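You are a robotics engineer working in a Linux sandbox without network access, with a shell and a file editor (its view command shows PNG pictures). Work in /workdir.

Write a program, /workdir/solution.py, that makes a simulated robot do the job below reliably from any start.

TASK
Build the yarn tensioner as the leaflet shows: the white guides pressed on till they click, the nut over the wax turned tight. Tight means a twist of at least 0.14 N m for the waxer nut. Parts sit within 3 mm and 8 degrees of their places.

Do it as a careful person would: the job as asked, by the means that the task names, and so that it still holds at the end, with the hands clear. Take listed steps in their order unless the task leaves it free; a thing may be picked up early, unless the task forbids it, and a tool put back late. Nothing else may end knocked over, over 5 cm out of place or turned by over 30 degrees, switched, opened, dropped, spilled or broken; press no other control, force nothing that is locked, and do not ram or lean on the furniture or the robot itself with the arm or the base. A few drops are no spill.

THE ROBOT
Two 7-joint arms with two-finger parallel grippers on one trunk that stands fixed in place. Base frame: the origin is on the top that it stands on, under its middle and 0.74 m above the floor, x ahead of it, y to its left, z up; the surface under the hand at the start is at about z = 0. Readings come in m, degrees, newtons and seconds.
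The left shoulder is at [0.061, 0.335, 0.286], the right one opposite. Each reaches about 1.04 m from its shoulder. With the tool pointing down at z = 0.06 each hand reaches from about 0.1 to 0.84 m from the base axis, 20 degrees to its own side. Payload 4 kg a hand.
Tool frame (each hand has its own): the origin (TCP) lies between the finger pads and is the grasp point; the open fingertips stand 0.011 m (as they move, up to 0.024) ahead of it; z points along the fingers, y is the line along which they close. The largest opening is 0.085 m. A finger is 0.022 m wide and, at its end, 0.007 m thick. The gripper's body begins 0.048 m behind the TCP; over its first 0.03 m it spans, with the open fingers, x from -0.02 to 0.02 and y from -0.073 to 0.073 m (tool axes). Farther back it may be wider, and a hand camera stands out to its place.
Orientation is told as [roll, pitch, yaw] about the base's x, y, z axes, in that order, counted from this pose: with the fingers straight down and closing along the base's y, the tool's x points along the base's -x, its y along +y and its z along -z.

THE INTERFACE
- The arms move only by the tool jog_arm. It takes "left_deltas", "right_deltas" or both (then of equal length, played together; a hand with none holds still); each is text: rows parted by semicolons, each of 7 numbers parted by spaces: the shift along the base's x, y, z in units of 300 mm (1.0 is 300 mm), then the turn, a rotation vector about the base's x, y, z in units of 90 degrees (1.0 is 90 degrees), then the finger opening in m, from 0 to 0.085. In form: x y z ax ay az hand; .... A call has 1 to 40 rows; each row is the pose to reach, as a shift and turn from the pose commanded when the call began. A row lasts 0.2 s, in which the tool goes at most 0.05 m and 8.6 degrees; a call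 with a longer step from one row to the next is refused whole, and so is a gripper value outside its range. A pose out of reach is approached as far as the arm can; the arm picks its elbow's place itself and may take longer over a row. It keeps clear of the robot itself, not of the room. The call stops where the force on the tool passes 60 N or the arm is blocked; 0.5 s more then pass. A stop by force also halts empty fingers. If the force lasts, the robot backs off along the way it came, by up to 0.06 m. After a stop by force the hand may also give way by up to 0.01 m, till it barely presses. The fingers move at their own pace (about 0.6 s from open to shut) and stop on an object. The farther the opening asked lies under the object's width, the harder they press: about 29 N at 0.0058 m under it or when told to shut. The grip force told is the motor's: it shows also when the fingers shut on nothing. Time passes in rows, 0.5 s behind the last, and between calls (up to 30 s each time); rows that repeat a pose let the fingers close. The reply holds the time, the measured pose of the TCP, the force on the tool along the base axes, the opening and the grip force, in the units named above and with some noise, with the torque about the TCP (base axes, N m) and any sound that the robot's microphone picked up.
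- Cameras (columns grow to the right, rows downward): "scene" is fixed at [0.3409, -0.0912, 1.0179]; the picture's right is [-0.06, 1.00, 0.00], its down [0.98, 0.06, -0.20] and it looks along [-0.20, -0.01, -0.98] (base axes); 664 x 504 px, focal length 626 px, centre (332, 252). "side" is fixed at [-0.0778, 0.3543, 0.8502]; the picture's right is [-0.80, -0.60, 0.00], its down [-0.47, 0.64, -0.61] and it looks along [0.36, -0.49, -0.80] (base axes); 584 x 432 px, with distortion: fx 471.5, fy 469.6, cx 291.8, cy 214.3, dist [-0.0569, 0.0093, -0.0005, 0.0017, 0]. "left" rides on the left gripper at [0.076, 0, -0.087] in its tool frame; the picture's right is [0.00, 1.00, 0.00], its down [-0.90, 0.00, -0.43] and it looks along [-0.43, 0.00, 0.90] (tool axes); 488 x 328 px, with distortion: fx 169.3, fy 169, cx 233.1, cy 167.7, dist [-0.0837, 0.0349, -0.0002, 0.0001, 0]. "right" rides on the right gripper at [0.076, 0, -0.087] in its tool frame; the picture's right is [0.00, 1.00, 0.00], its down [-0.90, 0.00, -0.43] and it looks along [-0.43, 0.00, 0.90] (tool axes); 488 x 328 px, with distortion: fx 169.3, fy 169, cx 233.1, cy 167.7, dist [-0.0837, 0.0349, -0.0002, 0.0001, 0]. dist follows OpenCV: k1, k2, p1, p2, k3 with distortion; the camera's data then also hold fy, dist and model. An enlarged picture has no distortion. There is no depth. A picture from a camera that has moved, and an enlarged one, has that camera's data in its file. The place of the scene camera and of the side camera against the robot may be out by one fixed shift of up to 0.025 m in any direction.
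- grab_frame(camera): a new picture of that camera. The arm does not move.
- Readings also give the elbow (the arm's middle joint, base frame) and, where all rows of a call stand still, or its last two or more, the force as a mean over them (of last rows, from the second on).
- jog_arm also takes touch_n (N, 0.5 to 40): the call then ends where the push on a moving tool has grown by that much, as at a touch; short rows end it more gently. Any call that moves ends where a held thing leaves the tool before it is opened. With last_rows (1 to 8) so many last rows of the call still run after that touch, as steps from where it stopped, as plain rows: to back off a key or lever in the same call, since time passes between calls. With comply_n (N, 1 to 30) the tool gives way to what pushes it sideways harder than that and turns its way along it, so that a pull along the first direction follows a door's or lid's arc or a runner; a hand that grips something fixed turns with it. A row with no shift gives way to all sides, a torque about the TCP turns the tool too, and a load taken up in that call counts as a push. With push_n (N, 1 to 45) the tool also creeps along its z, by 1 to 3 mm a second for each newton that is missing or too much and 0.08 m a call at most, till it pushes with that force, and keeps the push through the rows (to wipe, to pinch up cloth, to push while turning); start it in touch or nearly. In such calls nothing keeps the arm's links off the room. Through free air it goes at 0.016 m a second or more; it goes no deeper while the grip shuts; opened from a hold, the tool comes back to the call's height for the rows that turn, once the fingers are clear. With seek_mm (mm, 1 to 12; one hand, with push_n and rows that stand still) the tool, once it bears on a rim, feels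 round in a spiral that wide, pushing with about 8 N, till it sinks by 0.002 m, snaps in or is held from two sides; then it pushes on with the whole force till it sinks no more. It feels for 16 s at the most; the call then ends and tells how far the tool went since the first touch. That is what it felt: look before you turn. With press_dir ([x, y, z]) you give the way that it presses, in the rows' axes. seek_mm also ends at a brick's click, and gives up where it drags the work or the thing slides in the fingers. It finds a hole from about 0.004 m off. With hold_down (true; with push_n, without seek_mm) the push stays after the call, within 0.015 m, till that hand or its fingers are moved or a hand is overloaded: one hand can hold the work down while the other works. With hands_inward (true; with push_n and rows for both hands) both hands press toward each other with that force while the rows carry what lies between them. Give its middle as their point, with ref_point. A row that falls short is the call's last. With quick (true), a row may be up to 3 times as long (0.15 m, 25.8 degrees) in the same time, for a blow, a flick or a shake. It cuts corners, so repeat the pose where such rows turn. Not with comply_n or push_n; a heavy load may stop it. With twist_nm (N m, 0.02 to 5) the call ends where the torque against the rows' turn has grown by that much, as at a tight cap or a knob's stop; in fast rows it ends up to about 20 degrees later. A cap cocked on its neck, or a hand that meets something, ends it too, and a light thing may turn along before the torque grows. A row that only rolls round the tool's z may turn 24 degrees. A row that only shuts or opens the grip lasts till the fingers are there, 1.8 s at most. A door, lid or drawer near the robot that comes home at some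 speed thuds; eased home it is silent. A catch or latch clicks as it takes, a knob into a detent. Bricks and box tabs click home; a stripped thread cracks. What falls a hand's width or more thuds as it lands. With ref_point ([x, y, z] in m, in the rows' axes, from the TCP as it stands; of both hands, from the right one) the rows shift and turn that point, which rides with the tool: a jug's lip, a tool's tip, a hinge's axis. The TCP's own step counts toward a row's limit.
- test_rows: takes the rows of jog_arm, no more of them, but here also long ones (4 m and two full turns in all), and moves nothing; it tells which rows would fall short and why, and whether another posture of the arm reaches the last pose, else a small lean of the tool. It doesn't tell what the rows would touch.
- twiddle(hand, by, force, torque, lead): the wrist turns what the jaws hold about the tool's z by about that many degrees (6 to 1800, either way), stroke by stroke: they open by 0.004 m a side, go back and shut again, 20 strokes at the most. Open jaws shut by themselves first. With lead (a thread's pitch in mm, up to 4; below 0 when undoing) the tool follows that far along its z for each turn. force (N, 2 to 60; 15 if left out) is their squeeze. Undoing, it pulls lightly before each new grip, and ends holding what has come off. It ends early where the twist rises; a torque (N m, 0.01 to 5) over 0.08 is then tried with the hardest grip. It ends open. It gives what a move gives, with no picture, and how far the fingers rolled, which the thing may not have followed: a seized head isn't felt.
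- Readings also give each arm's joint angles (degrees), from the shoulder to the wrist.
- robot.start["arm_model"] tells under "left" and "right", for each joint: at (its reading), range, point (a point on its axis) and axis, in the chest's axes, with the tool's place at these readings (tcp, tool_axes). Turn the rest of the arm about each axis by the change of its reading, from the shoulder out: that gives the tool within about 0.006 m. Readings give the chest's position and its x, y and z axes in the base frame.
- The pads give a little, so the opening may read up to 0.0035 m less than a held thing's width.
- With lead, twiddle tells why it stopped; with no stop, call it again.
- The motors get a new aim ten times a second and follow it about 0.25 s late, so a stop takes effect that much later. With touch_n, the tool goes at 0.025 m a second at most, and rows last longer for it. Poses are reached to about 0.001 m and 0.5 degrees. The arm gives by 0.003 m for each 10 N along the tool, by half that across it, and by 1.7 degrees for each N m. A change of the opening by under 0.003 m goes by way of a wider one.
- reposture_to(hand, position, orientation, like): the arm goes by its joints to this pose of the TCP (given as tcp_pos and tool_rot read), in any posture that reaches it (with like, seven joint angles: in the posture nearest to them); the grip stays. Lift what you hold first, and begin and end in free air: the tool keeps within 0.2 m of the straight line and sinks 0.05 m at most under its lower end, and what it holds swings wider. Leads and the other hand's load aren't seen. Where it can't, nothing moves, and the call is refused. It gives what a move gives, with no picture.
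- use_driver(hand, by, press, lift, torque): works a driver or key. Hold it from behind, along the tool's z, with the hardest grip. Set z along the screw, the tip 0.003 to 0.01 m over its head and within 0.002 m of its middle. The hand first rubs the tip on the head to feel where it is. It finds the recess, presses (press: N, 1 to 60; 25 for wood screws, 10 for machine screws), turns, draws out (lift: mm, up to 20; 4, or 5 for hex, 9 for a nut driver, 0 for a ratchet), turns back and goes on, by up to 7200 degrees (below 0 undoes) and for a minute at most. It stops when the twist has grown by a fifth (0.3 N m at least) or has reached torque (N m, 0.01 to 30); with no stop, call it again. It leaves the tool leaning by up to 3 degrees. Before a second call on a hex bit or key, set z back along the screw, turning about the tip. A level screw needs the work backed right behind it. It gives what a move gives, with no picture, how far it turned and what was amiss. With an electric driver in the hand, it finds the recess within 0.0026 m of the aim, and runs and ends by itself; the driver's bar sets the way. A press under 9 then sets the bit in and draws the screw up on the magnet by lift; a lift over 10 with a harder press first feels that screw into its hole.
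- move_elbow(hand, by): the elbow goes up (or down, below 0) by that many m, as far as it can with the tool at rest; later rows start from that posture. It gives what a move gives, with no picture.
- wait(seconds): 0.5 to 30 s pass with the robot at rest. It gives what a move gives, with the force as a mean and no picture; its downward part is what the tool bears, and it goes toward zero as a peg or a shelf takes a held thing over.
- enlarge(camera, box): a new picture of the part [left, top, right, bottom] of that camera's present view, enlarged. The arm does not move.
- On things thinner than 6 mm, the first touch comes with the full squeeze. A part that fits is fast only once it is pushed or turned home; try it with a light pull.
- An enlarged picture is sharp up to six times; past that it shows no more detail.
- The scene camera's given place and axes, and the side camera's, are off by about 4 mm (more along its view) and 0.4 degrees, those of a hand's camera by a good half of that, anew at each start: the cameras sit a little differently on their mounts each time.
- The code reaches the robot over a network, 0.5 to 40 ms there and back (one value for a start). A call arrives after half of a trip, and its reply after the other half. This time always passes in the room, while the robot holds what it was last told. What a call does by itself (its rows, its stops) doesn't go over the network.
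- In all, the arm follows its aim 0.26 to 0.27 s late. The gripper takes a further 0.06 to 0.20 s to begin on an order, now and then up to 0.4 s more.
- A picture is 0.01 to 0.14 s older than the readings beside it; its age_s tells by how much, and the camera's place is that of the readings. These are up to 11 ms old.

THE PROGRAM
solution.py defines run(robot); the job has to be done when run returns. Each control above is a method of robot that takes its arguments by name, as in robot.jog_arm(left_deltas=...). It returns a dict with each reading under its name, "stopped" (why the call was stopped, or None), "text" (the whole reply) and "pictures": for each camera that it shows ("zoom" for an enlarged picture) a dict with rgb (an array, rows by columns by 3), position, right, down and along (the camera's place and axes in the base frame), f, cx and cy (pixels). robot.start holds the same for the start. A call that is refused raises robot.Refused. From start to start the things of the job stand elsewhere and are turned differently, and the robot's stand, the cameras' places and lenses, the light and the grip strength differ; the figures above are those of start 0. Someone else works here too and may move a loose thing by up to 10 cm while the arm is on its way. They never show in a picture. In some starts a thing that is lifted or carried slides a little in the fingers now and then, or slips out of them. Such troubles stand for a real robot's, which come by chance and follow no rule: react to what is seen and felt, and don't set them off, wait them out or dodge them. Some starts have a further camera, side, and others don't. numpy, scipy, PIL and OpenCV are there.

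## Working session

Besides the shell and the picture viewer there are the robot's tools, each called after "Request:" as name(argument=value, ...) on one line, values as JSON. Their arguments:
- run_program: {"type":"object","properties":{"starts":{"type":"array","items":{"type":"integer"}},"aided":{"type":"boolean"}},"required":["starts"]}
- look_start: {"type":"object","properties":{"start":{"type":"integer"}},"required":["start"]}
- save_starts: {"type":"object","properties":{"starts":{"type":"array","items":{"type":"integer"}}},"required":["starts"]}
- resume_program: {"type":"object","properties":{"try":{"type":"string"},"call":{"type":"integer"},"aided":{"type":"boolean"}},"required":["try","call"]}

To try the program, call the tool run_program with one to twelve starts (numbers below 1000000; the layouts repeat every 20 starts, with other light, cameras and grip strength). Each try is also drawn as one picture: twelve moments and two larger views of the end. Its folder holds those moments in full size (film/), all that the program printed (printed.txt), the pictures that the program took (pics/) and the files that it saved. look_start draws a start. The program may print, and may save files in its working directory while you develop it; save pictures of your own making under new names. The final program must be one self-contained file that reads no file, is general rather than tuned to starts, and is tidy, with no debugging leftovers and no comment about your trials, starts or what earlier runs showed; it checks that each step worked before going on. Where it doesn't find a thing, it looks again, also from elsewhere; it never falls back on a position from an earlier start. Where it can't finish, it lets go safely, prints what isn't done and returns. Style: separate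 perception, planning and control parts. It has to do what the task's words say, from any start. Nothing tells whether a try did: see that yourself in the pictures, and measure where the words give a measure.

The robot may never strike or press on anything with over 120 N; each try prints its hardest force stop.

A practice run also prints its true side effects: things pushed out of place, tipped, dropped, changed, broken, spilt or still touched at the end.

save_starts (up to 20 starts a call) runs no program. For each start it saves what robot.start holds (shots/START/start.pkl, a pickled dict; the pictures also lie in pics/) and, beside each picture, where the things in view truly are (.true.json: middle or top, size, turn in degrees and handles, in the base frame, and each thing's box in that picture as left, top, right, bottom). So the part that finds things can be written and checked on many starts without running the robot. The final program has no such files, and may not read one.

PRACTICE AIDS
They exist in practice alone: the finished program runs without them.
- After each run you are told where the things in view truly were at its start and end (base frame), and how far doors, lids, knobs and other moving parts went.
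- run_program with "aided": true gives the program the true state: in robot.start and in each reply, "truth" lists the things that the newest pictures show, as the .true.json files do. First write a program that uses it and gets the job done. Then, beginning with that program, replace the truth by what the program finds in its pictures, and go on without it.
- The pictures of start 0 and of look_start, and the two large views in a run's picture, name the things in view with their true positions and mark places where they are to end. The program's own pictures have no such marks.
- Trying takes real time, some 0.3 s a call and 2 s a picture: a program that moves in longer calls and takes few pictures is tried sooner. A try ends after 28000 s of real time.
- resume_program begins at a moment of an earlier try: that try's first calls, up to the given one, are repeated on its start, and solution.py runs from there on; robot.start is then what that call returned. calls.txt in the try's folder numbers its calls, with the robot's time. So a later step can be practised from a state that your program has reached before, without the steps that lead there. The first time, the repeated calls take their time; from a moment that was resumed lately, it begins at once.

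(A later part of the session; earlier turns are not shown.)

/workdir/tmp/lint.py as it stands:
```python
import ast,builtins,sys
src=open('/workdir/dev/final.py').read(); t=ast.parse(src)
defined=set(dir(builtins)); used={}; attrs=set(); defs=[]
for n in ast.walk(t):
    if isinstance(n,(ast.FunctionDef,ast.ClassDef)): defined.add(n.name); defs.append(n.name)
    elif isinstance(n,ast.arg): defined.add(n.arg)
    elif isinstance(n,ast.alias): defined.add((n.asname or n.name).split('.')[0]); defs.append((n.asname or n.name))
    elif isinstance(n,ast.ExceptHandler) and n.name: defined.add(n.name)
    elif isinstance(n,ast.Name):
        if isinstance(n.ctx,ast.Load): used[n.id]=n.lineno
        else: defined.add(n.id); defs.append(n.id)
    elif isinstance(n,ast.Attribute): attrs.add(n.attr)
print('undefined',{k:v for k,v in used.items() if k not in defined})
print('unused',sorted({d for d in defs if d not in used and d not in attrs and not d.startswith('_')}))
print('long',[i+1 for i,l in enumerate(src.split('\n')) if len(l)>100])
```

```bash
cd /workdir; ls; ls dev; cat dev/make.sh; wc -l dev/*.py
```

```text
dev
pics
runs
shots
solution.py
start0
tmp
a_geometry.py
b_parts.py
b_shapes.py
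base.py
c_kin.py
d_find.py
d_view.py
e_plan.py
ed.py
ex2.py
ex3.py
ex4.py
ex5.py
ex6.py
ex7.py
f_control.py
final.py
g_job.py
lab.py
make.sh
ortho.py
replay.py
shapefit.py
view.py
xbase.py
z_dev.py
#!/bin/bash
cd /workdir/dev; cat a_geometry.py b_shapes.py b_parts.py d_view.py d_find.py c_kin.py e_plan.py f_control.py g_job.py > final.py
python -c "
import re
s=open('final.py').read(); open('final.py','w').write(re.sub(r'\n{4,}','\n\n\n',s))"
if [ "$1" = final ]; then cp final.py ../solution.py; else (cat final.py; echo "_STRESS = ${1:-0}"; cat z_dev.py) > ../solution.py; fi
python -c "import ast;ast.parse(open('/workdir/solution.py').read())"
   105 dev/a_geometry.py
   275 dev/b_parts.py
   130 dev/b_shapes.py
    32 dev/base.py
    91 dev/c_kin.py
   419 dev/d_find.py
   162 dev/d_view.py
   533 dev/e_plan.py
     8 dev/ed.py
    15 dev/ex2.py
    39 dev/ex3.py
    38 dev/ex4.py
    44 dev/ex5.py
    23 dev/ex6.py
    29 dev/ex7.py
   201 dev/f_control.py
  2499 dev/final.py
   586 dev/g_job.py
    42 dev/lab.py
    19 dev/ortho.py
    23 dev/replay.py
    24 dev/shapefit.py
    22 dev/view.py
    53 dev/xbase.py
   139 dev/z_dev.py
  5551 total
```

```bash
cd /workdir; for f in a_geometry b_shapes b_parts d_view d_find c_kin e_plan f_control g_job; do diff tmp/dev_bak8/$f.py dev/$f.py; done
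```

```text
151,152c151,152
< ARM_FOOT = Lathe([(0, 0), (52, 0), (52, 335), (0, 335)])
< ROOM_GAP = 10 * MM
---
> ARM_FOOT = Lathe([(0, 0), (47, 0), (47, 330), (0, 330)])
> ROOM_GAP, BARE_GAP = 10 * MM, 3 * MM
255,258c255,258
<     def room(self):
<         """The obstacles that are large and never move."""
<         return ([(solid, IDENTITY, ROOM_GAP) for solid in MAST]
<                 + [(ARM_FOOT, at, ROOM_GAP) for at in self.feet] + self.walls())
---
>     def room(self, own_gap=ROOM_GAP):
>         """The obstacles that are large and never move; own_gap is kept to the robot itself."""
>         return ([(solid, IDENTITY, own_gap) for solid in MAST]
>                 + [(ARM_FOOT, at, 1.5 * own_gap) for at in self.feet] + self.walls())
272c272
<     def obstacles(self, but=None):
---
>     def obstacles(self, but=None, own_gap=ROOM_GAP):
274c274
<         return (self.room() + self.ground() + [(solid, self.bed, 1.0 * MM) for solid in posts]
---
>         return (self.room(own_gap) + self.ground() + [(solid, self.bed, 1 * MM) for solid in posts]
286,287c286,287
<         taken = scene.obstacles() + [(part.kind.body, part.pose, 8 * MM)
<                                      for part in guesses if part.credibility > 0.5]
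---
>         taken = scene.obstacles(own_gap=BARE_GAP) + [
>             (part.kind.body, part.pose, 8 * MM) for part in guesses if part.credibility > 0.5]
12a13
> APPROACH = (0.0, 0.012, 0.028, HOVER)
14c15
< LINK_RADIUS, KEEP_OUT, HINDRANCE_SIZE = 45 * MM, 18 * MM, 30 * MM
---
> LINK_RADIUS, KEEP_OUT, HINDRANCE_SIZE = 45 * MM, 23 * MM, 30 * MM
205c205
<                 (before(back), width + play) for back in (0, 0.012, 0.028, HOVER)]
---
>                 (before(back), width + play) for back in APPROACH]
208a209,221
>         return self._take_from_robot(part, tools, costs + 1, width, limit) if slack else None
> 
>     def _take_from_robot(self, part, tools, costs, width, limit):
>         """As take(), for a part that lies against the robot, which keeps its fingers off itself.
> 
>         They come wide open, get near to it only as they close, and leave the way they came."""
>         for opening in (width + 24 * MM, OPEN):
>             ways = [(before(LIFT), width)] + [(before(back), opening) for back in APPROACH]
>             for index, cost in self._ranked(tools, costs, ways, self.scene.obstacles(but=part),
>                                             limit, SLACK):
>                 if self.room_for([tools[index]], width,
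>                                  self.scene.obstacles(part, BARE_GAP))[0] > -SLACK:
>                     return index, cost, opening
209a223,228
> 
>     def way_up(self, tool, opening):
>         """How a grasp is lifted: by above(), or by before() where only that gains room."""
>         straight, slanted = self.room_for([way(LIFT)(tool) for way in (above, before)], opening,
>                                           self.scene.room())
>         return before if straight < min(slanted, -SLACK) else above
354c354,355
<         if not arm.glide(above(0.012)(arm.aim), SLOW_STEP, touch_n=8):
---
>         raised = self.planner.way_up(arm.aim, arm.width)
>         if not arm.glide(raised(0.012)(arm.aim), SLOW_STEP, touch_n=8):
356c357
<         arm.shift(above(LIFT - 0.012)(arm.aim))
---
>         arm.shift(raised(LIFT - 0.012)(arm.aim))
```

```bash
cd /workdir; dev/make.sh final; python tmp/lint.py; wc solution.py; grep -n "open(\|import \|print(" solution.py; cat dev/e_plan.py
```

```text
undefined {}
unused []
long []
  2499  14293 120423 solution.py
7:from collections import deque
8:from contextlib import suppress
9:from dataclasses import dataclass, field
10:from functools import cached_property, lru_cache
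11:from itertools import chain, islice, product
13:import cv2
14:import numpy as np
15:from numpy.lib.stride_tricks import sliding_window_view
16:from scipy.linalg import block_diag
17:from scipy.sparse.csgraph import dijkstra
18:from scipy.spatial.transform import Rotation
1860:    def open(self, opening):
2008:            self.arm.open(OPEN)
2207:                print(f"Trouble with {seat}: {mishap}.")
2254:        arm.open(transfer.opening)
2300:        arm.open(arm.width + LET_GO_PLAY)
2426:        arm.open(nut.kind.width + LET_GO_PLAY)
2472:            arm.open(min(max(arm.width, arm.opening) + LET_GO_PLAY, OPEN))
2495:        print(f"Giving up: {mishap}.")
2499:            print(f"Not done: {seat}.")


def facing(yaw, lean=0.0):
    """The tool pointing down with its camera toward yaw; lean lifts the camera's side."""
    return turn(UP, yaw) @ turn([0, 1, 0], -lean) @ FLIP.R


def between(start, goal, step):
    """Poses on the straight way to goal, at most step apart, without start."""
    twist = twist_between(start, goal)
    count = int(max(1, np.ceil(np.linalg.norm(twist[:3]) / step - 1e-6),
                    np.ceil(np.degrees(np.linalg.norm(twist[3:])) / ROW_TURN)))
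    return [nudged(start, twist * (i + 1) / count) for i in range(count)]


@lru_cache(maxsize=None)
def holds(kind, pitch):
    """The ways for the pads to hold a part across its width, pitched so far off its axis.

    They are (cost, tool pose in the part's frame) pairs, best first; the pads close along y and
    stop short of the part's far end. If nothing else does, their corners serve."""
    low, high = np.array(kind.band) * MM
    band, tip = np.outer(np.linspace(low, high, 61), UP), fingertip(kind.width)
    R, way, down = facing(0, pitch), np.sign(pitch) or 1.0, -1 if abs(pitch) <= 90 else 1
    corners = np.array([[-11 * MM, 0, tip], [11 * MM, 0, tip]]) @ R.T
    span, (ahead, _, deep) = np.ptp(corners[:, 0]), np.max(corners * [way, 0, down], axis=0)
    usual = [span / 2] + [span - 4 * MM, kind.body.radius - 1.7 * MM, 6 * MM] * bool(pitch)
    for reaches in (usual, [span + 2.2 * MM, span, span - 2.7 * MM]):
        found = []
        for reach, short in product(reaches, (1.5, 2.2, 3, 4.5, 6, 7, 8.5, 11, 15, 20)):
            tool = Pose(np.array([way * (reach - ahead), 0,
                                  down * (kind.body.top - short * MM - deep)]), R)
            x, _, z = tool.local(band).T
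            covered = (np.abs(x) < 10.5 * MM) & (z < tip) & (z > tip - 37 * MM)
            length = covered.mean() * (high - low)
            if length > 5.4 * MM:
                shallow = max(6 * MM - (tip - z[covered].min()), 0)
                found.append((16 * MM / min(length, 20 * MM) + 60 * abs(x[covered].mean())
                              - 5 * short * MM + 400 * shallow, tool))
        if found:
            break
    return sorted(found, key=lambda hold: hold[0])


def end_holds(kind, side):
    """The ways for the pads to pinch a part from end to end, told as by holds()."""
    R, tip = frame_about([1, 0, 0], [0, side, 0]), fingertip(2 * kind.body.top)
    depths = kind.body.radius - 2.5 * MM, kind.body.radius / 2, 1 * MM
    found = [(1 + 0.3 * i + 100 * abs(aside), Pose(R @ [aside, 0, depth - tip], R))
             for i, depth in enumerate(depths) for aside in np.array([0, 4, -4, 8, -8]) * MM]
    return sorted(found, key=lambda hold: hold[0])


@dataclass
class Grip:
    """A family of grasps on a part: each of the holds at each of the spins about its axis."""
    cost: float
    holds: list
    spins: list


def grips_on(part, endwise=False):
    """The families of grasps on a part, cheapest first; those from end to end only if asked."""
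    kind, grips, flips = part.kind, [], [IDENTITY]
    if kind.reversible and part.pose.axis[2] < 0.5:
        flips.append(FLIP)
    for flip in flips:
        pose = part.pose @ flip
        level = np.cross(UP, pose.axis) if abs(pose.axis[2]) < 0.995 else pose.R[:, 1]
        first = np.degrees(np.arctan2(-level @ pose.R[:, 0], level @ pose.R[:, 1]))
        spins = [flip @ spun(first + spin) for spin in np.arange(0, 360, YAW_STEP)]
        grips += [Grip(abs(pitch) / 20 + 0.3 * (pitch < 0), holds(kind, pitch), spins)
                  for pitch in PITCHES if holds(kind, pitch)]
        if endwise and abs(pose.axis[2]) < 0.85:
            grips += [Grip(8.0, end_holds(kind, side), spins) for side in (1, -1)]
    return sorted(grips, key=lambda grip: grip.cost)


@lru_cache(maxsize=None)
def hand_skin(opening):
    """Points on the fingers and on the rest of the hand, in the tool frame."""
    blocks = finger_blocks(opening)
    return (np.concatenate([block.skin(5.6 * MM) for block in blocks[:4]]),
            np.concatenate([block.skin(12 * MM) for block in (*blocks[4:], *HAND_BODY)]))


def above(height):
    """The function that raises a tool pose."""
    return lambda tool: tool.shifted(UP * height)


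def before(distance):
    """The function that draws a grasp back the way that the hand comes to it."""
    return lambda tool: tool.shifted(unit(UP - tool.axis) * distance)


def too_flat(tools):
    """Infinite for each tool pose that leans too far to work with, else zero."""
    return np.where(angle_between([tool.axis for tool in tools], -UP) > STEEPEST_TILT, np.inf, 0.0)


def about(axis, degrees, sink=0.0):
    """The motion that turns clockwise about the upright line through a point, and sinks."""
    return Pose(axis - UP * sink, turn(UP, -degrees)) @ IDENTITY.shifted(-axis)


@dataclass
class Transfer:
    """One hand's way to take a part and put it elsewhere.

    grasp is the tool's pose in the part's frame. load is the part in the tool frame, where one
    that is alike at both ends may be counted the other way round. goal is where the tool lets go.
    """
    hand: str
    part: Part
    grasp: Pose
    opening: float
    load: Part
    goal: Pose
    cost: float


class Planner:
    """Finds poses and routes for one arm that keep clear of the scene and of the parked arm.

    hindrances are tool poses that the arm was sent to in vain."""

    def __init__(self, hand, kinematics, hindrances, scene):
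        self.hand, self.kinematics, self.hindrances = hand, kinematics, hindrances
        self.scene, self.neighbour, self.side = scene, [], np.sign(kinematics.shoulder[1])
        poses = [Pose(kinematics.shoulder * [1, 1, 0] + 0.2 * heading(way) + 0.44 * UP, facing(way))
                 for way in self.side * np.arange(75, -16, -15)]
        self.park = poses[np.argmax(self.room_for(poses, OPEN, scene.room()))]

    def parked_body(self):
        """The arm at its parking place, as obstacles for the other one."""
        elbow, wrist, _, _ = (row[0] for row in self.kinematics.forward(self.joints([self.park])))
        solids = [(block, self.park) for block in (*finger_blocks(OPEN), *HAND_BODY)]
        for a, b in ((self.kinematics.shoulder, elbow), (elbow, wrist), (wrist, self.park.p)):
            end = np.linalg.norm(b - a) / MM + (45 if b is not self.park.p else -130)
            solids.append((Lathe([(0, -45), (50, -45), (50, end), (0, end)]),
                           Pose(a, frame_about(b - a))))
        return [(solid, pose, 15 * MM) for solid, pose in solids]

    def joints(self, tools):
        return self.kinematics.inverse([tool.p for tool in tools], [tool.R for tool in tools])

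    def strain(self, tools):
        """How awkward each tool pose is for the arm; infinite where it is out of reach."""
        margins = self.kinematics.margin(self.joints(tools))
        crossing = np.maximum([-self.side * tool.p[1] - 0.05 for tool in tools], 0)
        strain = np.maximum(1 - margins / EASY_MARGINS, 0).sum(axis=1) + 4 * crossing
        return np.where(np.all(margins > LEAST_MARGINS, axis=1), strain, np.inf)

    def room_for(self, tools, opening, obstacles, load=None):
        """The clearance of the arm, its hand and its load at each tool pose."""
        elbow, wrist, p, R = self.kinematics.forward(self.joints(tools))
        obstacles, (fingers, body) = obstacles + self.neighbour, hand_skin(round(opening, 3))
        feet = [(ARM_FOOT, at, KEEP_OUT) for at in self.scene.feet]
        upper = self.kinematics.shoulder * 0.6 + elbow * 0.4
        links = np.concatenate([np.linspace(a, b, 10, axis=1) for a, b in (
            (upper, elbow), (elbow, wrist), (wrist, p - 0.17 * R[:, :, 2]))], axis=1)
        least = clearance(obstacles, links, LINK_RADIUS)
        clouds = [(fingers, 0.0, obstacles), (body, 3 * MM, obstacles + feet),
                  (PALM, LINK_RADIUS, feet)] + ([(load.skin[::2], 0.0, obstacles)] if load else [])
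        for cloud, radius, solids in clouds:
            least = clearance(solids, p[:, None] + cloud @ np.swapaxes(R, 1, 2), radius, least)
        for pose in self.hindrances:
            apart = np.linalg.norm(p - pose.p, axis=1) + 1.5 * MM * turn_size(R, pose.R)
            least = np.minimum(least, apart - HINDRANCE_SIZE)
        return least

    def _ranked(self, tools, costs, ways, obstacles, limit=np.inf, slack=0.0):
        """Yields the index and cost of each tool pose whose ways are all free, cheapest first.

        Each way is a function that gives a pose for a tool pose, and the opening there; slack is
        how much of the obstacles' gaps may be used up."""
        costs = costs + self.strain(tools)
        order = [i for i in np.argsort(costs) if costs[i] < limit]
        for batch in np.split(np.array(order, int), [2, 8, 24]):
            for way, opening in ways:
                if len(batch):
                    batch = batch[np.isfinite(self.strain([way(tools[i]) for i in batch]))]
                if len(batch):
                    batch = batch[self.room_for([way(tools[i]) for i in batch], opening,
                                                obstacles) > -slack]
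            yield from zip(batch, costs[batch])

    def take(self, part, grasps, limit, slack):
        """The best of these grasps (tool poses in the part's frame), as (index, cost, opening)."""
        pose = self.scene.resting(part.kind, part.pose)
        pose = pose if abs(pose.p[2] - part.pose.p[2]) < 4.5 * MM else part.pose
        tools, width = [pose @ grasp for grasp in grasps], Part(part.kind, grasps[0].inverse()).span
        axes = np.array([tool.R[2, 1:] for tool in tools])
        costs = 2.5 * (1 + axes[:, 1]) + 1.5 * np.abs(axes[:, 0]) + too_flat(tools)
        for failed in self.scene.failed_grasps:
            if np.linalg.norm(failed.p - pose.p) < 0.035:
                costs += 2.0 * (np.abs([tool.R[:, 1] @ failed.R[:, 1] for tool in tools]) > 0.9)
        tips = np.array(list(product((-11 * MM, 11 * MM), (-width / 2, width / 2),
                                     [fingertip(width)])))
        tips = np.array([tool.apply(tips) for tool in tools])
        costs[clearance(self.scene.ground(), tips) < -slack] = np.inf
        for play, extra in ((16 * MM, 0.0), (7 * MM - slack, 0.5)):
            ways = [(above(0), width), (above(LIFT), width)] + [
                (before(back), width + play) for back in APPROACH]
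            for index, cost in self._ranked(tools, costs + extra, ways,
                                            self.scene.obstacles(but=part), limit, slack):
                return index, cost, width + play
        return self._take_from_robot(part, tools, costs + 1, width, limit) if slack else None

    def _take_from_robot(self, part, tools, costs, width, limit):
        """As take(), for a part that lies against the robot, which keeps its fingers off itself.

        They come wide open, get near to it only as they close, and leave the way they came."""
        for opening in (width + 24 * MM, OPEN):
            ways = [(before(LIFT), width)] + [(before(back), opening) for back in APPROACH]
            for index, cost in self._ranked(tools, costs, ways, self.scene.obstacles(but=part),
                                            limit, SLACK):
                if self.room_for([tools[index]], width,
                                 self.scene.obstacles(part, BARE_GAP))[0] > -SLACK:
                    return index, cost, opening
        return None

    def way_up(self, tool, opening):
        """How a grasp is lifted: by above(), or by before() where only that gains room."""
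        straight, slanted = self.room_for([way(LIFT)(tool) for way in (above, before)], opening,
                                          self.scene.room())
        return before if straight < min(slanted, -SLACK) else above

    def can_take(self, part, grip, slack):
        return any(self.take(part, [spin @ hold for spin in grip.spins], np.inf, slack)
                   for _, hold in grip.holds)

    def put(self, load, tools, rise, slack):
        """The best of these tool poses for letting the load go, with its cost, or None.

        The hand comes straight down from rise above, and leaves the same way."""
        ways = [(above(0), load.span)] + [(above(height), load.span + LET_GO_PLAY)
                                          for height in (0, 0.015, 0.04, rise)]
        ranked = self._ranked(tools, too_flat(tools), ways, self.scene.obstacles(), slack=slack)
        return next(((tools[index], cost) for index, cost in ranked), None)

    def turning(self, seat, tool, slack):
        """Tool poses clockwise round the seated nut from this one, and how awkward each is."""
        axis = (self.scene.bed @ seat.pose).p
        tools = [about(axis, yaw) @ tool for yaw in range(0, 360, YAW_STEP)]
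        strain = self.strain(tools) + too_flat(tools)
        strain += self.strain([tool.shifted(UP * (seat.travel + HOVER)) for tool in tools])
        free = np.flatnonzero(np.isfinite(strain))
        if len(free):
            gaps = self.room_for([tools[i] for i in free], NUT.width + LET_GO_PLAY,
                                 self.scene.obstacles())
            strain[free[gaps < 1 * MM - slack]] = np.inf
        return tools, strain

    def free_turn(self, seat, tool):
        """How many degrees of a stroke the hand has room for, from this pose at the seated nut."""
        strain = self.turning(seat, tool, 3 * MM)[1][1:LONGEST_STROKE + 1]
        return YAW_STEP * int(np.cumprod(np.isfinite(strain)).sum())

    def fitting(self, seat, load, slack=0.0):
        """The tool pose that sets the load in its seat, and its cost; None if there is none.

        For the nut it is the pose from which the best stroke begins. Loose-fitting parts may be
        let go a little above their seats."""
        home, grasp = self.scene.bed @ seat.pose, load.pose.inverse()
        if seat.kind is NUT:
            tools, strain = self.turning(seat, home @ grasp, slack)
            cost, first = min((np.roll(strain, -i)[:steps + 1].mean() + 12 / steps, i)
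                              for i in range(len(tools)) for steps in range(3, LONGEST_STROKE + 1))
            return (tools[first], cost) if np.isfinite(cost) else None
        yaws = np.arange(0, 360, 90 if seat.kind is WAX else YAW_STEP)
        for drop in (0.0,) if seat.kind is GUIDE else sorted({0.6 * MM, 2.5 * MM, 3 * slack} - {0}):
            tools = [(home @ spun(yaw) @ grasp).shifted(UP * drop) for yaw in yaws]
            best = self.put(load, tools, seat.travel + SIGHTING, slack * (seat.kind is GUIDE))
            if best:
                return best[0], best[1] + 150 * drop
        return None

    def setting_down(self, load, rest, slack=0.0):
        """The tool pose that holds the load just over rest, along its axis, and its cost."""
        across = UP if load.endwise else np.cross([0, 1, 0], load.pose.axis)
        grasp = Pose(load.pose.p, frame_about(load.pose.axis, across)).inverse()
        return self.put(load, [above(SLACK)(rest @ spun(spin) @ grasp)
                               for spin in np.arange(0, 360, 2 * YAW_STEP)], HOVER, slack)

    def transfer(self, part, grips, placing, limit=np.inf, slack=0.0):
        """The cheapest way to take a part and let it go as placing(planner, load) finds, or None.

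        A family of grasps is first tried drawn back from the part, where it needs less room."""
        best = None
        for grip in grips:
            least, clear = grip.holds[0]
            clear = clear.shifted(-clear.axis * 0.02)
            spare = limit - grip.cost - least
            if spare <= 0 or not self.take(part, [s @ clear for s in grip.spins], spare, slack):
                continue
            if part.kind is not WAX and not placing(self, Part(part.kind, clear.inverse())):
                continue
            for cost, hold in grip.holds:
                found = self._transfer_by(part, grip.spins, hold, placing, grip.cost + cost, limit,
                                          slack)
                if found:
                    best, limit = found, found.cost
                    break
        return best

    def _transfer_by(self, part, spins, hold, placing, cost, limit, slack):
        """The transfer by one hold, or None; the wax roll's spin counts at both of its ends."""
        spins, kind = list(spins), part.kind
        for _ in range(6 if kind is WAX else 1):
            taken = self.take(part, [spin @ hold for spin in spins], limit - cost, slack)
            if not taken:
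                break
            spin = spins.pop(taken[0])
            load = Part(kind, hold.inverse() @ Pose(np.zeros(3), frame_about(
                UP, spin.R[0] if kind is WAX else [1, 0, 0])))
            placed = placing(self, load)
            if placed and cost + taken[1] + placed[1] < limit and all(
                    self.leads_to(stop, taken[2])
                    for stop in (before(HOVER)(part.pose @ spin @ hold), above(HOVER)(placed[0]))):
                return Transfer(self.hand, part, spin @ hold, taken[2], load, placed[0],
                                cost + taken[1] + placed[1])
        return None

    def viewpoint(self, camera, point, distance, start, wish):
        """The tool pose that best aims the camera (given in the tool frame) at a point.

        wish tells how much it costs to look from each direction. Returns (pose, cost) or None."""
        tools = [Pose(point - R @ (camera.p + distance * camera.axis), R)
                 for yaw, lean in product(range(0, 360, 20), (-30, -15, 0, 15, 30, 50, 70))
                 for R in [facing(yaw, lean)]]
        costs = wish(-np.array([tool.R @ camera.axis for tool in tools]))
        costs += np.nan_to_num(np.abs(self.joints(tools) - self.joints([start])).max(axis=1)) / 300
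        costs += [20 * max(0.12 - tool.p[0], 0) for tool in tools]
        ways, best = [(above(-0.012), OPEN), (above(0), OPEN)], None
        for spare, extra in ((ROUTE_GAPS[0], 0.0), (0.0, 1.0)):
            ranked = self._ranked(tools, costs + extra, ways, self.scene.obstacles(),
                                  best[1] if best else np.inf, -spare)
            best = next(((tools[index], cost) for index, cost in islice(ranked, 12)
                         if self.leads_to(tools[index], OPEN)), best)
        return best

    def leads_to(self, tool, opening):
        """Whether a plain route joins a pose to the parking place, and so to all such poses."""
        return self._plain_route(self.park, tool, opening, None, ROUTE_GAPS[-1]) is not None

    def route(self, start, goal, opening, load=None):
        """Tool poses, a row apart, on a free way between two poses; None if there is none."""
        def plain(a, b):
            paths = (self._plain_route(a, b, opening, load, gap) for gap in ROUTE_GAPS)
            return next((path for path in paths if path is not None), None)

        if (direct := plain(start, goal)) is not None:
            return direct
        if (out := plain(start, self.park)) and (back := plain(self.park, goal)):
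            return out + back
        return self._roundabout_route(start, goal, opening, load, ROUTE_GAPS[-1])

    def stage(self, path, astray):
        """The start of a path, for which an elbow that is so far astray keeps off the walls.

        The robot lets the elbow drift, and does so fast where the wrist is nearly straight."""
        joints = self.joints(path)
        drift = np.cumsum(np.where(np.abs(joints[:, 5]) < STRAIGHT_WRIST, 35 * MM, 6 * MM))
        elbows = self.kinematics.forward(joints)[0]
        room = clearance(self.scene.walls(), elbows[:, None], LINK_RADIUS, enough=0.2)
        return path[:max(np.cumprod(astray + drift < room).sum(), 1)]

    def _plain_route(self, start, goal, opening, load, gap):
        """A way up, across and down again, if need be by the free space before the robot."""
        detours = [[Pose(np.array([0.33, self.side * y, 0.3]), facing(0))] for y in (0.3, 0.1)]
        for detour, height in product([[]] + detours, (0.0, 0.1, 0.14, 0.2, 0.27, 0.34)):
            first, last = (pose.shifted(UP * max(height - pose.p[2], 0)) for pose in (start, goal))
            path = self._through([start, first, *detour, last, goal], opening, load, gap)
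            if path is not None:
                return path
        return None

    def _roundabout_route(self, start, goal, opening, load, gap):
        """The shortest way found by free poses that are strewn round both ends and between."""
        random, middle = np.random.default_rng(0), Pose(np.array([0.3, 0, 0.25]), facing(0))
        stops = [nudged(pose, random.normal([0, 0, size / 2, 0, 0, 0],
                                            size * np.array([1, 1.5, 1, 2, 2, 8])))
                 for pose, size in [*product((start, goal), (0.025, 0.05, 0.1)), (middle, 0.15)]
                 for _ in range(60)]
        stops = [stop for stop, strain in zip(stops, self.strain(stops)) if np.isfinite(strain)]
        gaps = self.room_for(stops, opening, self.scene.obstacles(), load)
        stops = [start, goal] + [stop for stop, room in zip(stops, gaps) if room > gap]
        joints = self.joints(stops) * [3, 3, 2, 2, 1, 1, 0.5]
        lengths = np.nan_to_num(1 + np.linalg.norm(joints[:, None] - joints, axis=2) ** 1.2)
        legs = {}
        for _ in range(150):
            onward, order = dijkstra(lengths, indices=1, return_predecessors=True)[1], [0]
            while order[-1] > 1 or order == [0]:
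                order.append(onward[order[-1]])
            if order[-1] < 0:
                break
            for a, b in zip(order, order[1:]):
                if (a, b) not in legs:
                    legs[a, b] = self._through([stops[a], stops[b]], opening, load, gap)
                if legs[a, b] is None:
                    lengths[a, b] = lengths[b, a] = 0
                    break
            else:
                return [pose for leg in zip(order, order[1:]) for pose in legs[leg]]
        return None

    def _through(self, stops, opening, load, gap):
        """Tool poses, a row apart, from stop to stop; None if they are not free."""
        joints = self.joints(stops)
        margins = self.kinematics.margin(joints)
        if np.isnan(joints).any() or np.any(margins < margins[[0, -1]].min(axis=0, initial=1)):
            return None
        path = [pose for a, b in zip(joints, joints[1:])
                for pose in self._leg(a, b, CARRY_STEP if load else TRAVEL_STEP)]
        return path if self._is_free(stops[:1] + path, opening, load, gap) else None

    def _leg(self, start, goal, step):
        """Tool poses along the straight way between two sets of joint angles, then a pause."""
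        _, _, p, R = self.kinematics.forward(np.linspace(start, goal, 60))
        rows = np.maximum(np.linalg.norm(np.diff(p, axis=0), axis=1) / step,
                          turn_size(R[1:], R[:-1]) / ROW_TURN)
        rows = np.concatenate([[0], np.cumsum(rows)])
        marks = np.linspace(0, rows[-1], int(np.ceil(rows[-1] - 1e-3)) + 1)[1:]
        shares = np.interp(marks, rows, np.linspace(0, 1, 60))
        if not len(shares):
            return []
        _, _, p, R = self.kinematics.forward(start + np.outer([*shares, 1.0], goal - start))
        return [Pose(*pair) for pair in zip(p, R)]

    def _is_free(self, path, opening, load, gap):
        """Whether a path keeps a gap; near its ends, as much room as they have is enough."""
        poses = path[:1] + [pose for a, b in zip(path, path[1:])
                            for pose in (nudged(a, twist_between(a, b) / 2), b)]
        if np.isnan(self.joints(poses)).any():
            return False
        steps = [np.linalg.norm(twist_between(a, b) * LEVER) for a, b in zip(poses, poses[1:])]
        gone, obstacles = np.concatenate([[0], np.cumsum(steps)]), self.scene.obstacles()
        ends = self.room_for([path[0], path[-1]], opening, obstacles, load)
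        wanted = np.minimum(ends[0] + 0.12 * gone, ends[1] + 0.12 * (gone[-1] - gone))
        wanted = np.minimum(wanted, gap) - 1.5 * MM
        return all((self.room_for(poses[i::4], opening, obstacles, load) > wanted[i::4]).all()
                   for i in range(min(4, len(poses))))


def planners_for(arms, scene):
    planners = {hand: Planner(hand, arm.kinematics, arm.hindrances, scene)
                for hand, arm in arms.items()}
    for hand, other in (HANDS, HANDS[::-1]):
        planners[hand].neighbour = planners[other].parked_body()
    return planners


def free_spots(scene, near):
    """Level places with room for a part, within reach of both arms, nearest to a point first."""
    spots = np.array([[x, y, 0.0] for x, y in product(np.arange(0.2, 0.5, 0.025),
                                                      np.arange(-0.3, 0.31, 0.025))])
    things = [item for item in scene.obstacles() if item[0] not in (BENCH, BOARD)]
    room = clearance(things, spots[:, None] + UP * 0.012, enough=0.08)
    for board in scene.boards:
        edge = np.abs(board.local(spots)[:, :2]) - BOARD.half[:2]
        room[np.abs(edge.max(axis=1)) < 0.035] = 0
    costs = np.linalg.norm((spots - near)[:, :2], axis=1) + 5 * (0.08 - room) + np.abs(spots[:, 1])
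    chosen = []
    for i in np.argsort(costs):
        if room[i] > 0.04 and all(np.linalg.norm(spots[i] - spot) > 0.07 for spot in chosen):
            chosen.append(spots[i])
    return chosen[:5]


def resting_places(scene, kind, near):
    """Poses in which a part can be left on a free spot: upright, on its side, upside down."""
    spots = free_spots(scene, near)
    stances = ([IDENTITY.shifted(spot) for spot in spots],
               [Pose(spot, frame_about(heading(way), UP))
                for spot, way in product(spots[:3], (90, -90, 135, -135, 45, -45, 180))],
               [FLIP.shifted(spot) for spot in spots if not kind.reversible])
    return [[scene.resting(kind, pose) for pose in poses] for poses in stances]


def cheapest_transfer(planners, part, grips, placing, active, slack=0.0):
    """The cheapest transfer of either arm; the active one keeps the job if it is nearly as good."""
    other = HANDS[1 - HANDS.index(active)]
    own = planners[active].transfer(part, grips[active], placing, slack=slack)
    limit = own.cost - 0.3 if own else np.inf
    return planners[other].transfer(part, grips[other], placing, limit, slack) or own


def plan_fitting(planners, part, seat, active):
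    """A transfer that takes the part straight to its seat, or None."""
    return cheapest_transfer(planners, part, dict.fromkeys(HANDS, grips_on(part)),
                             lambda planner, load: planner.fitting(seat, load), active)


def plan_moving(planners, part, choices, active, slack=0.0):
    """A transfer that sets the part down by the first of the choices that can be had, or None.

    A choice is a list of resting poses and a test that the one to be used must pass."""
    grips = {hand: [grip for grip in grips_on(part, endwise=True) if planner.can_take(
        part, grip, slack)] for hand, planner in planners.items()}
    for rests, test in choices:
        def placing(planner, load):
            options = ((planner.setting_down(load, rest), rest) for rest in rests)
            return next((found for found, rest in options if found and test(rest)), None)

        if found := cheapest_transfer(planners, part, grips, placing, active, slack):
            return found
    return None


def plan_relay(planners, part, seat, active):
    """A transfer that sets the part down where it can be taken to its seat from, or None.

    A part that is upside down is first put on its side. Failing that, the transfer is one to any
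    free spot, and at last one in which the fingers scrape by."""
    scene = planners[active].scene
    upright, on_side, upside_down = resting_places(
        scene, part.kind, (part.pose.p + (scene.bed @ seat.pose).p) / 2)

    @lru_cache(maxsize=None)
    def fits(rest):
        return plan_fitting(planners, Part(part.kind, rest), seat, active)

    @lru_cache(maxsize=None)
    def stands_up(rest):
        others = [other for other in upright if np.linalg.norm(other.p - rest.p) > 0.05]
        return plan_moving(planners, Part(part.kind, rest), [(others, fits)], active)

    choices = [(upright, fits), (on_side, stands_up), (on_side, fits),
               (upright, bool), (upside_down, bool), (on_side, bool)]
    return (plan_moving(planners, part, choices, active)
            or plan_moving(planners, part, choices, active, SLACK))
```

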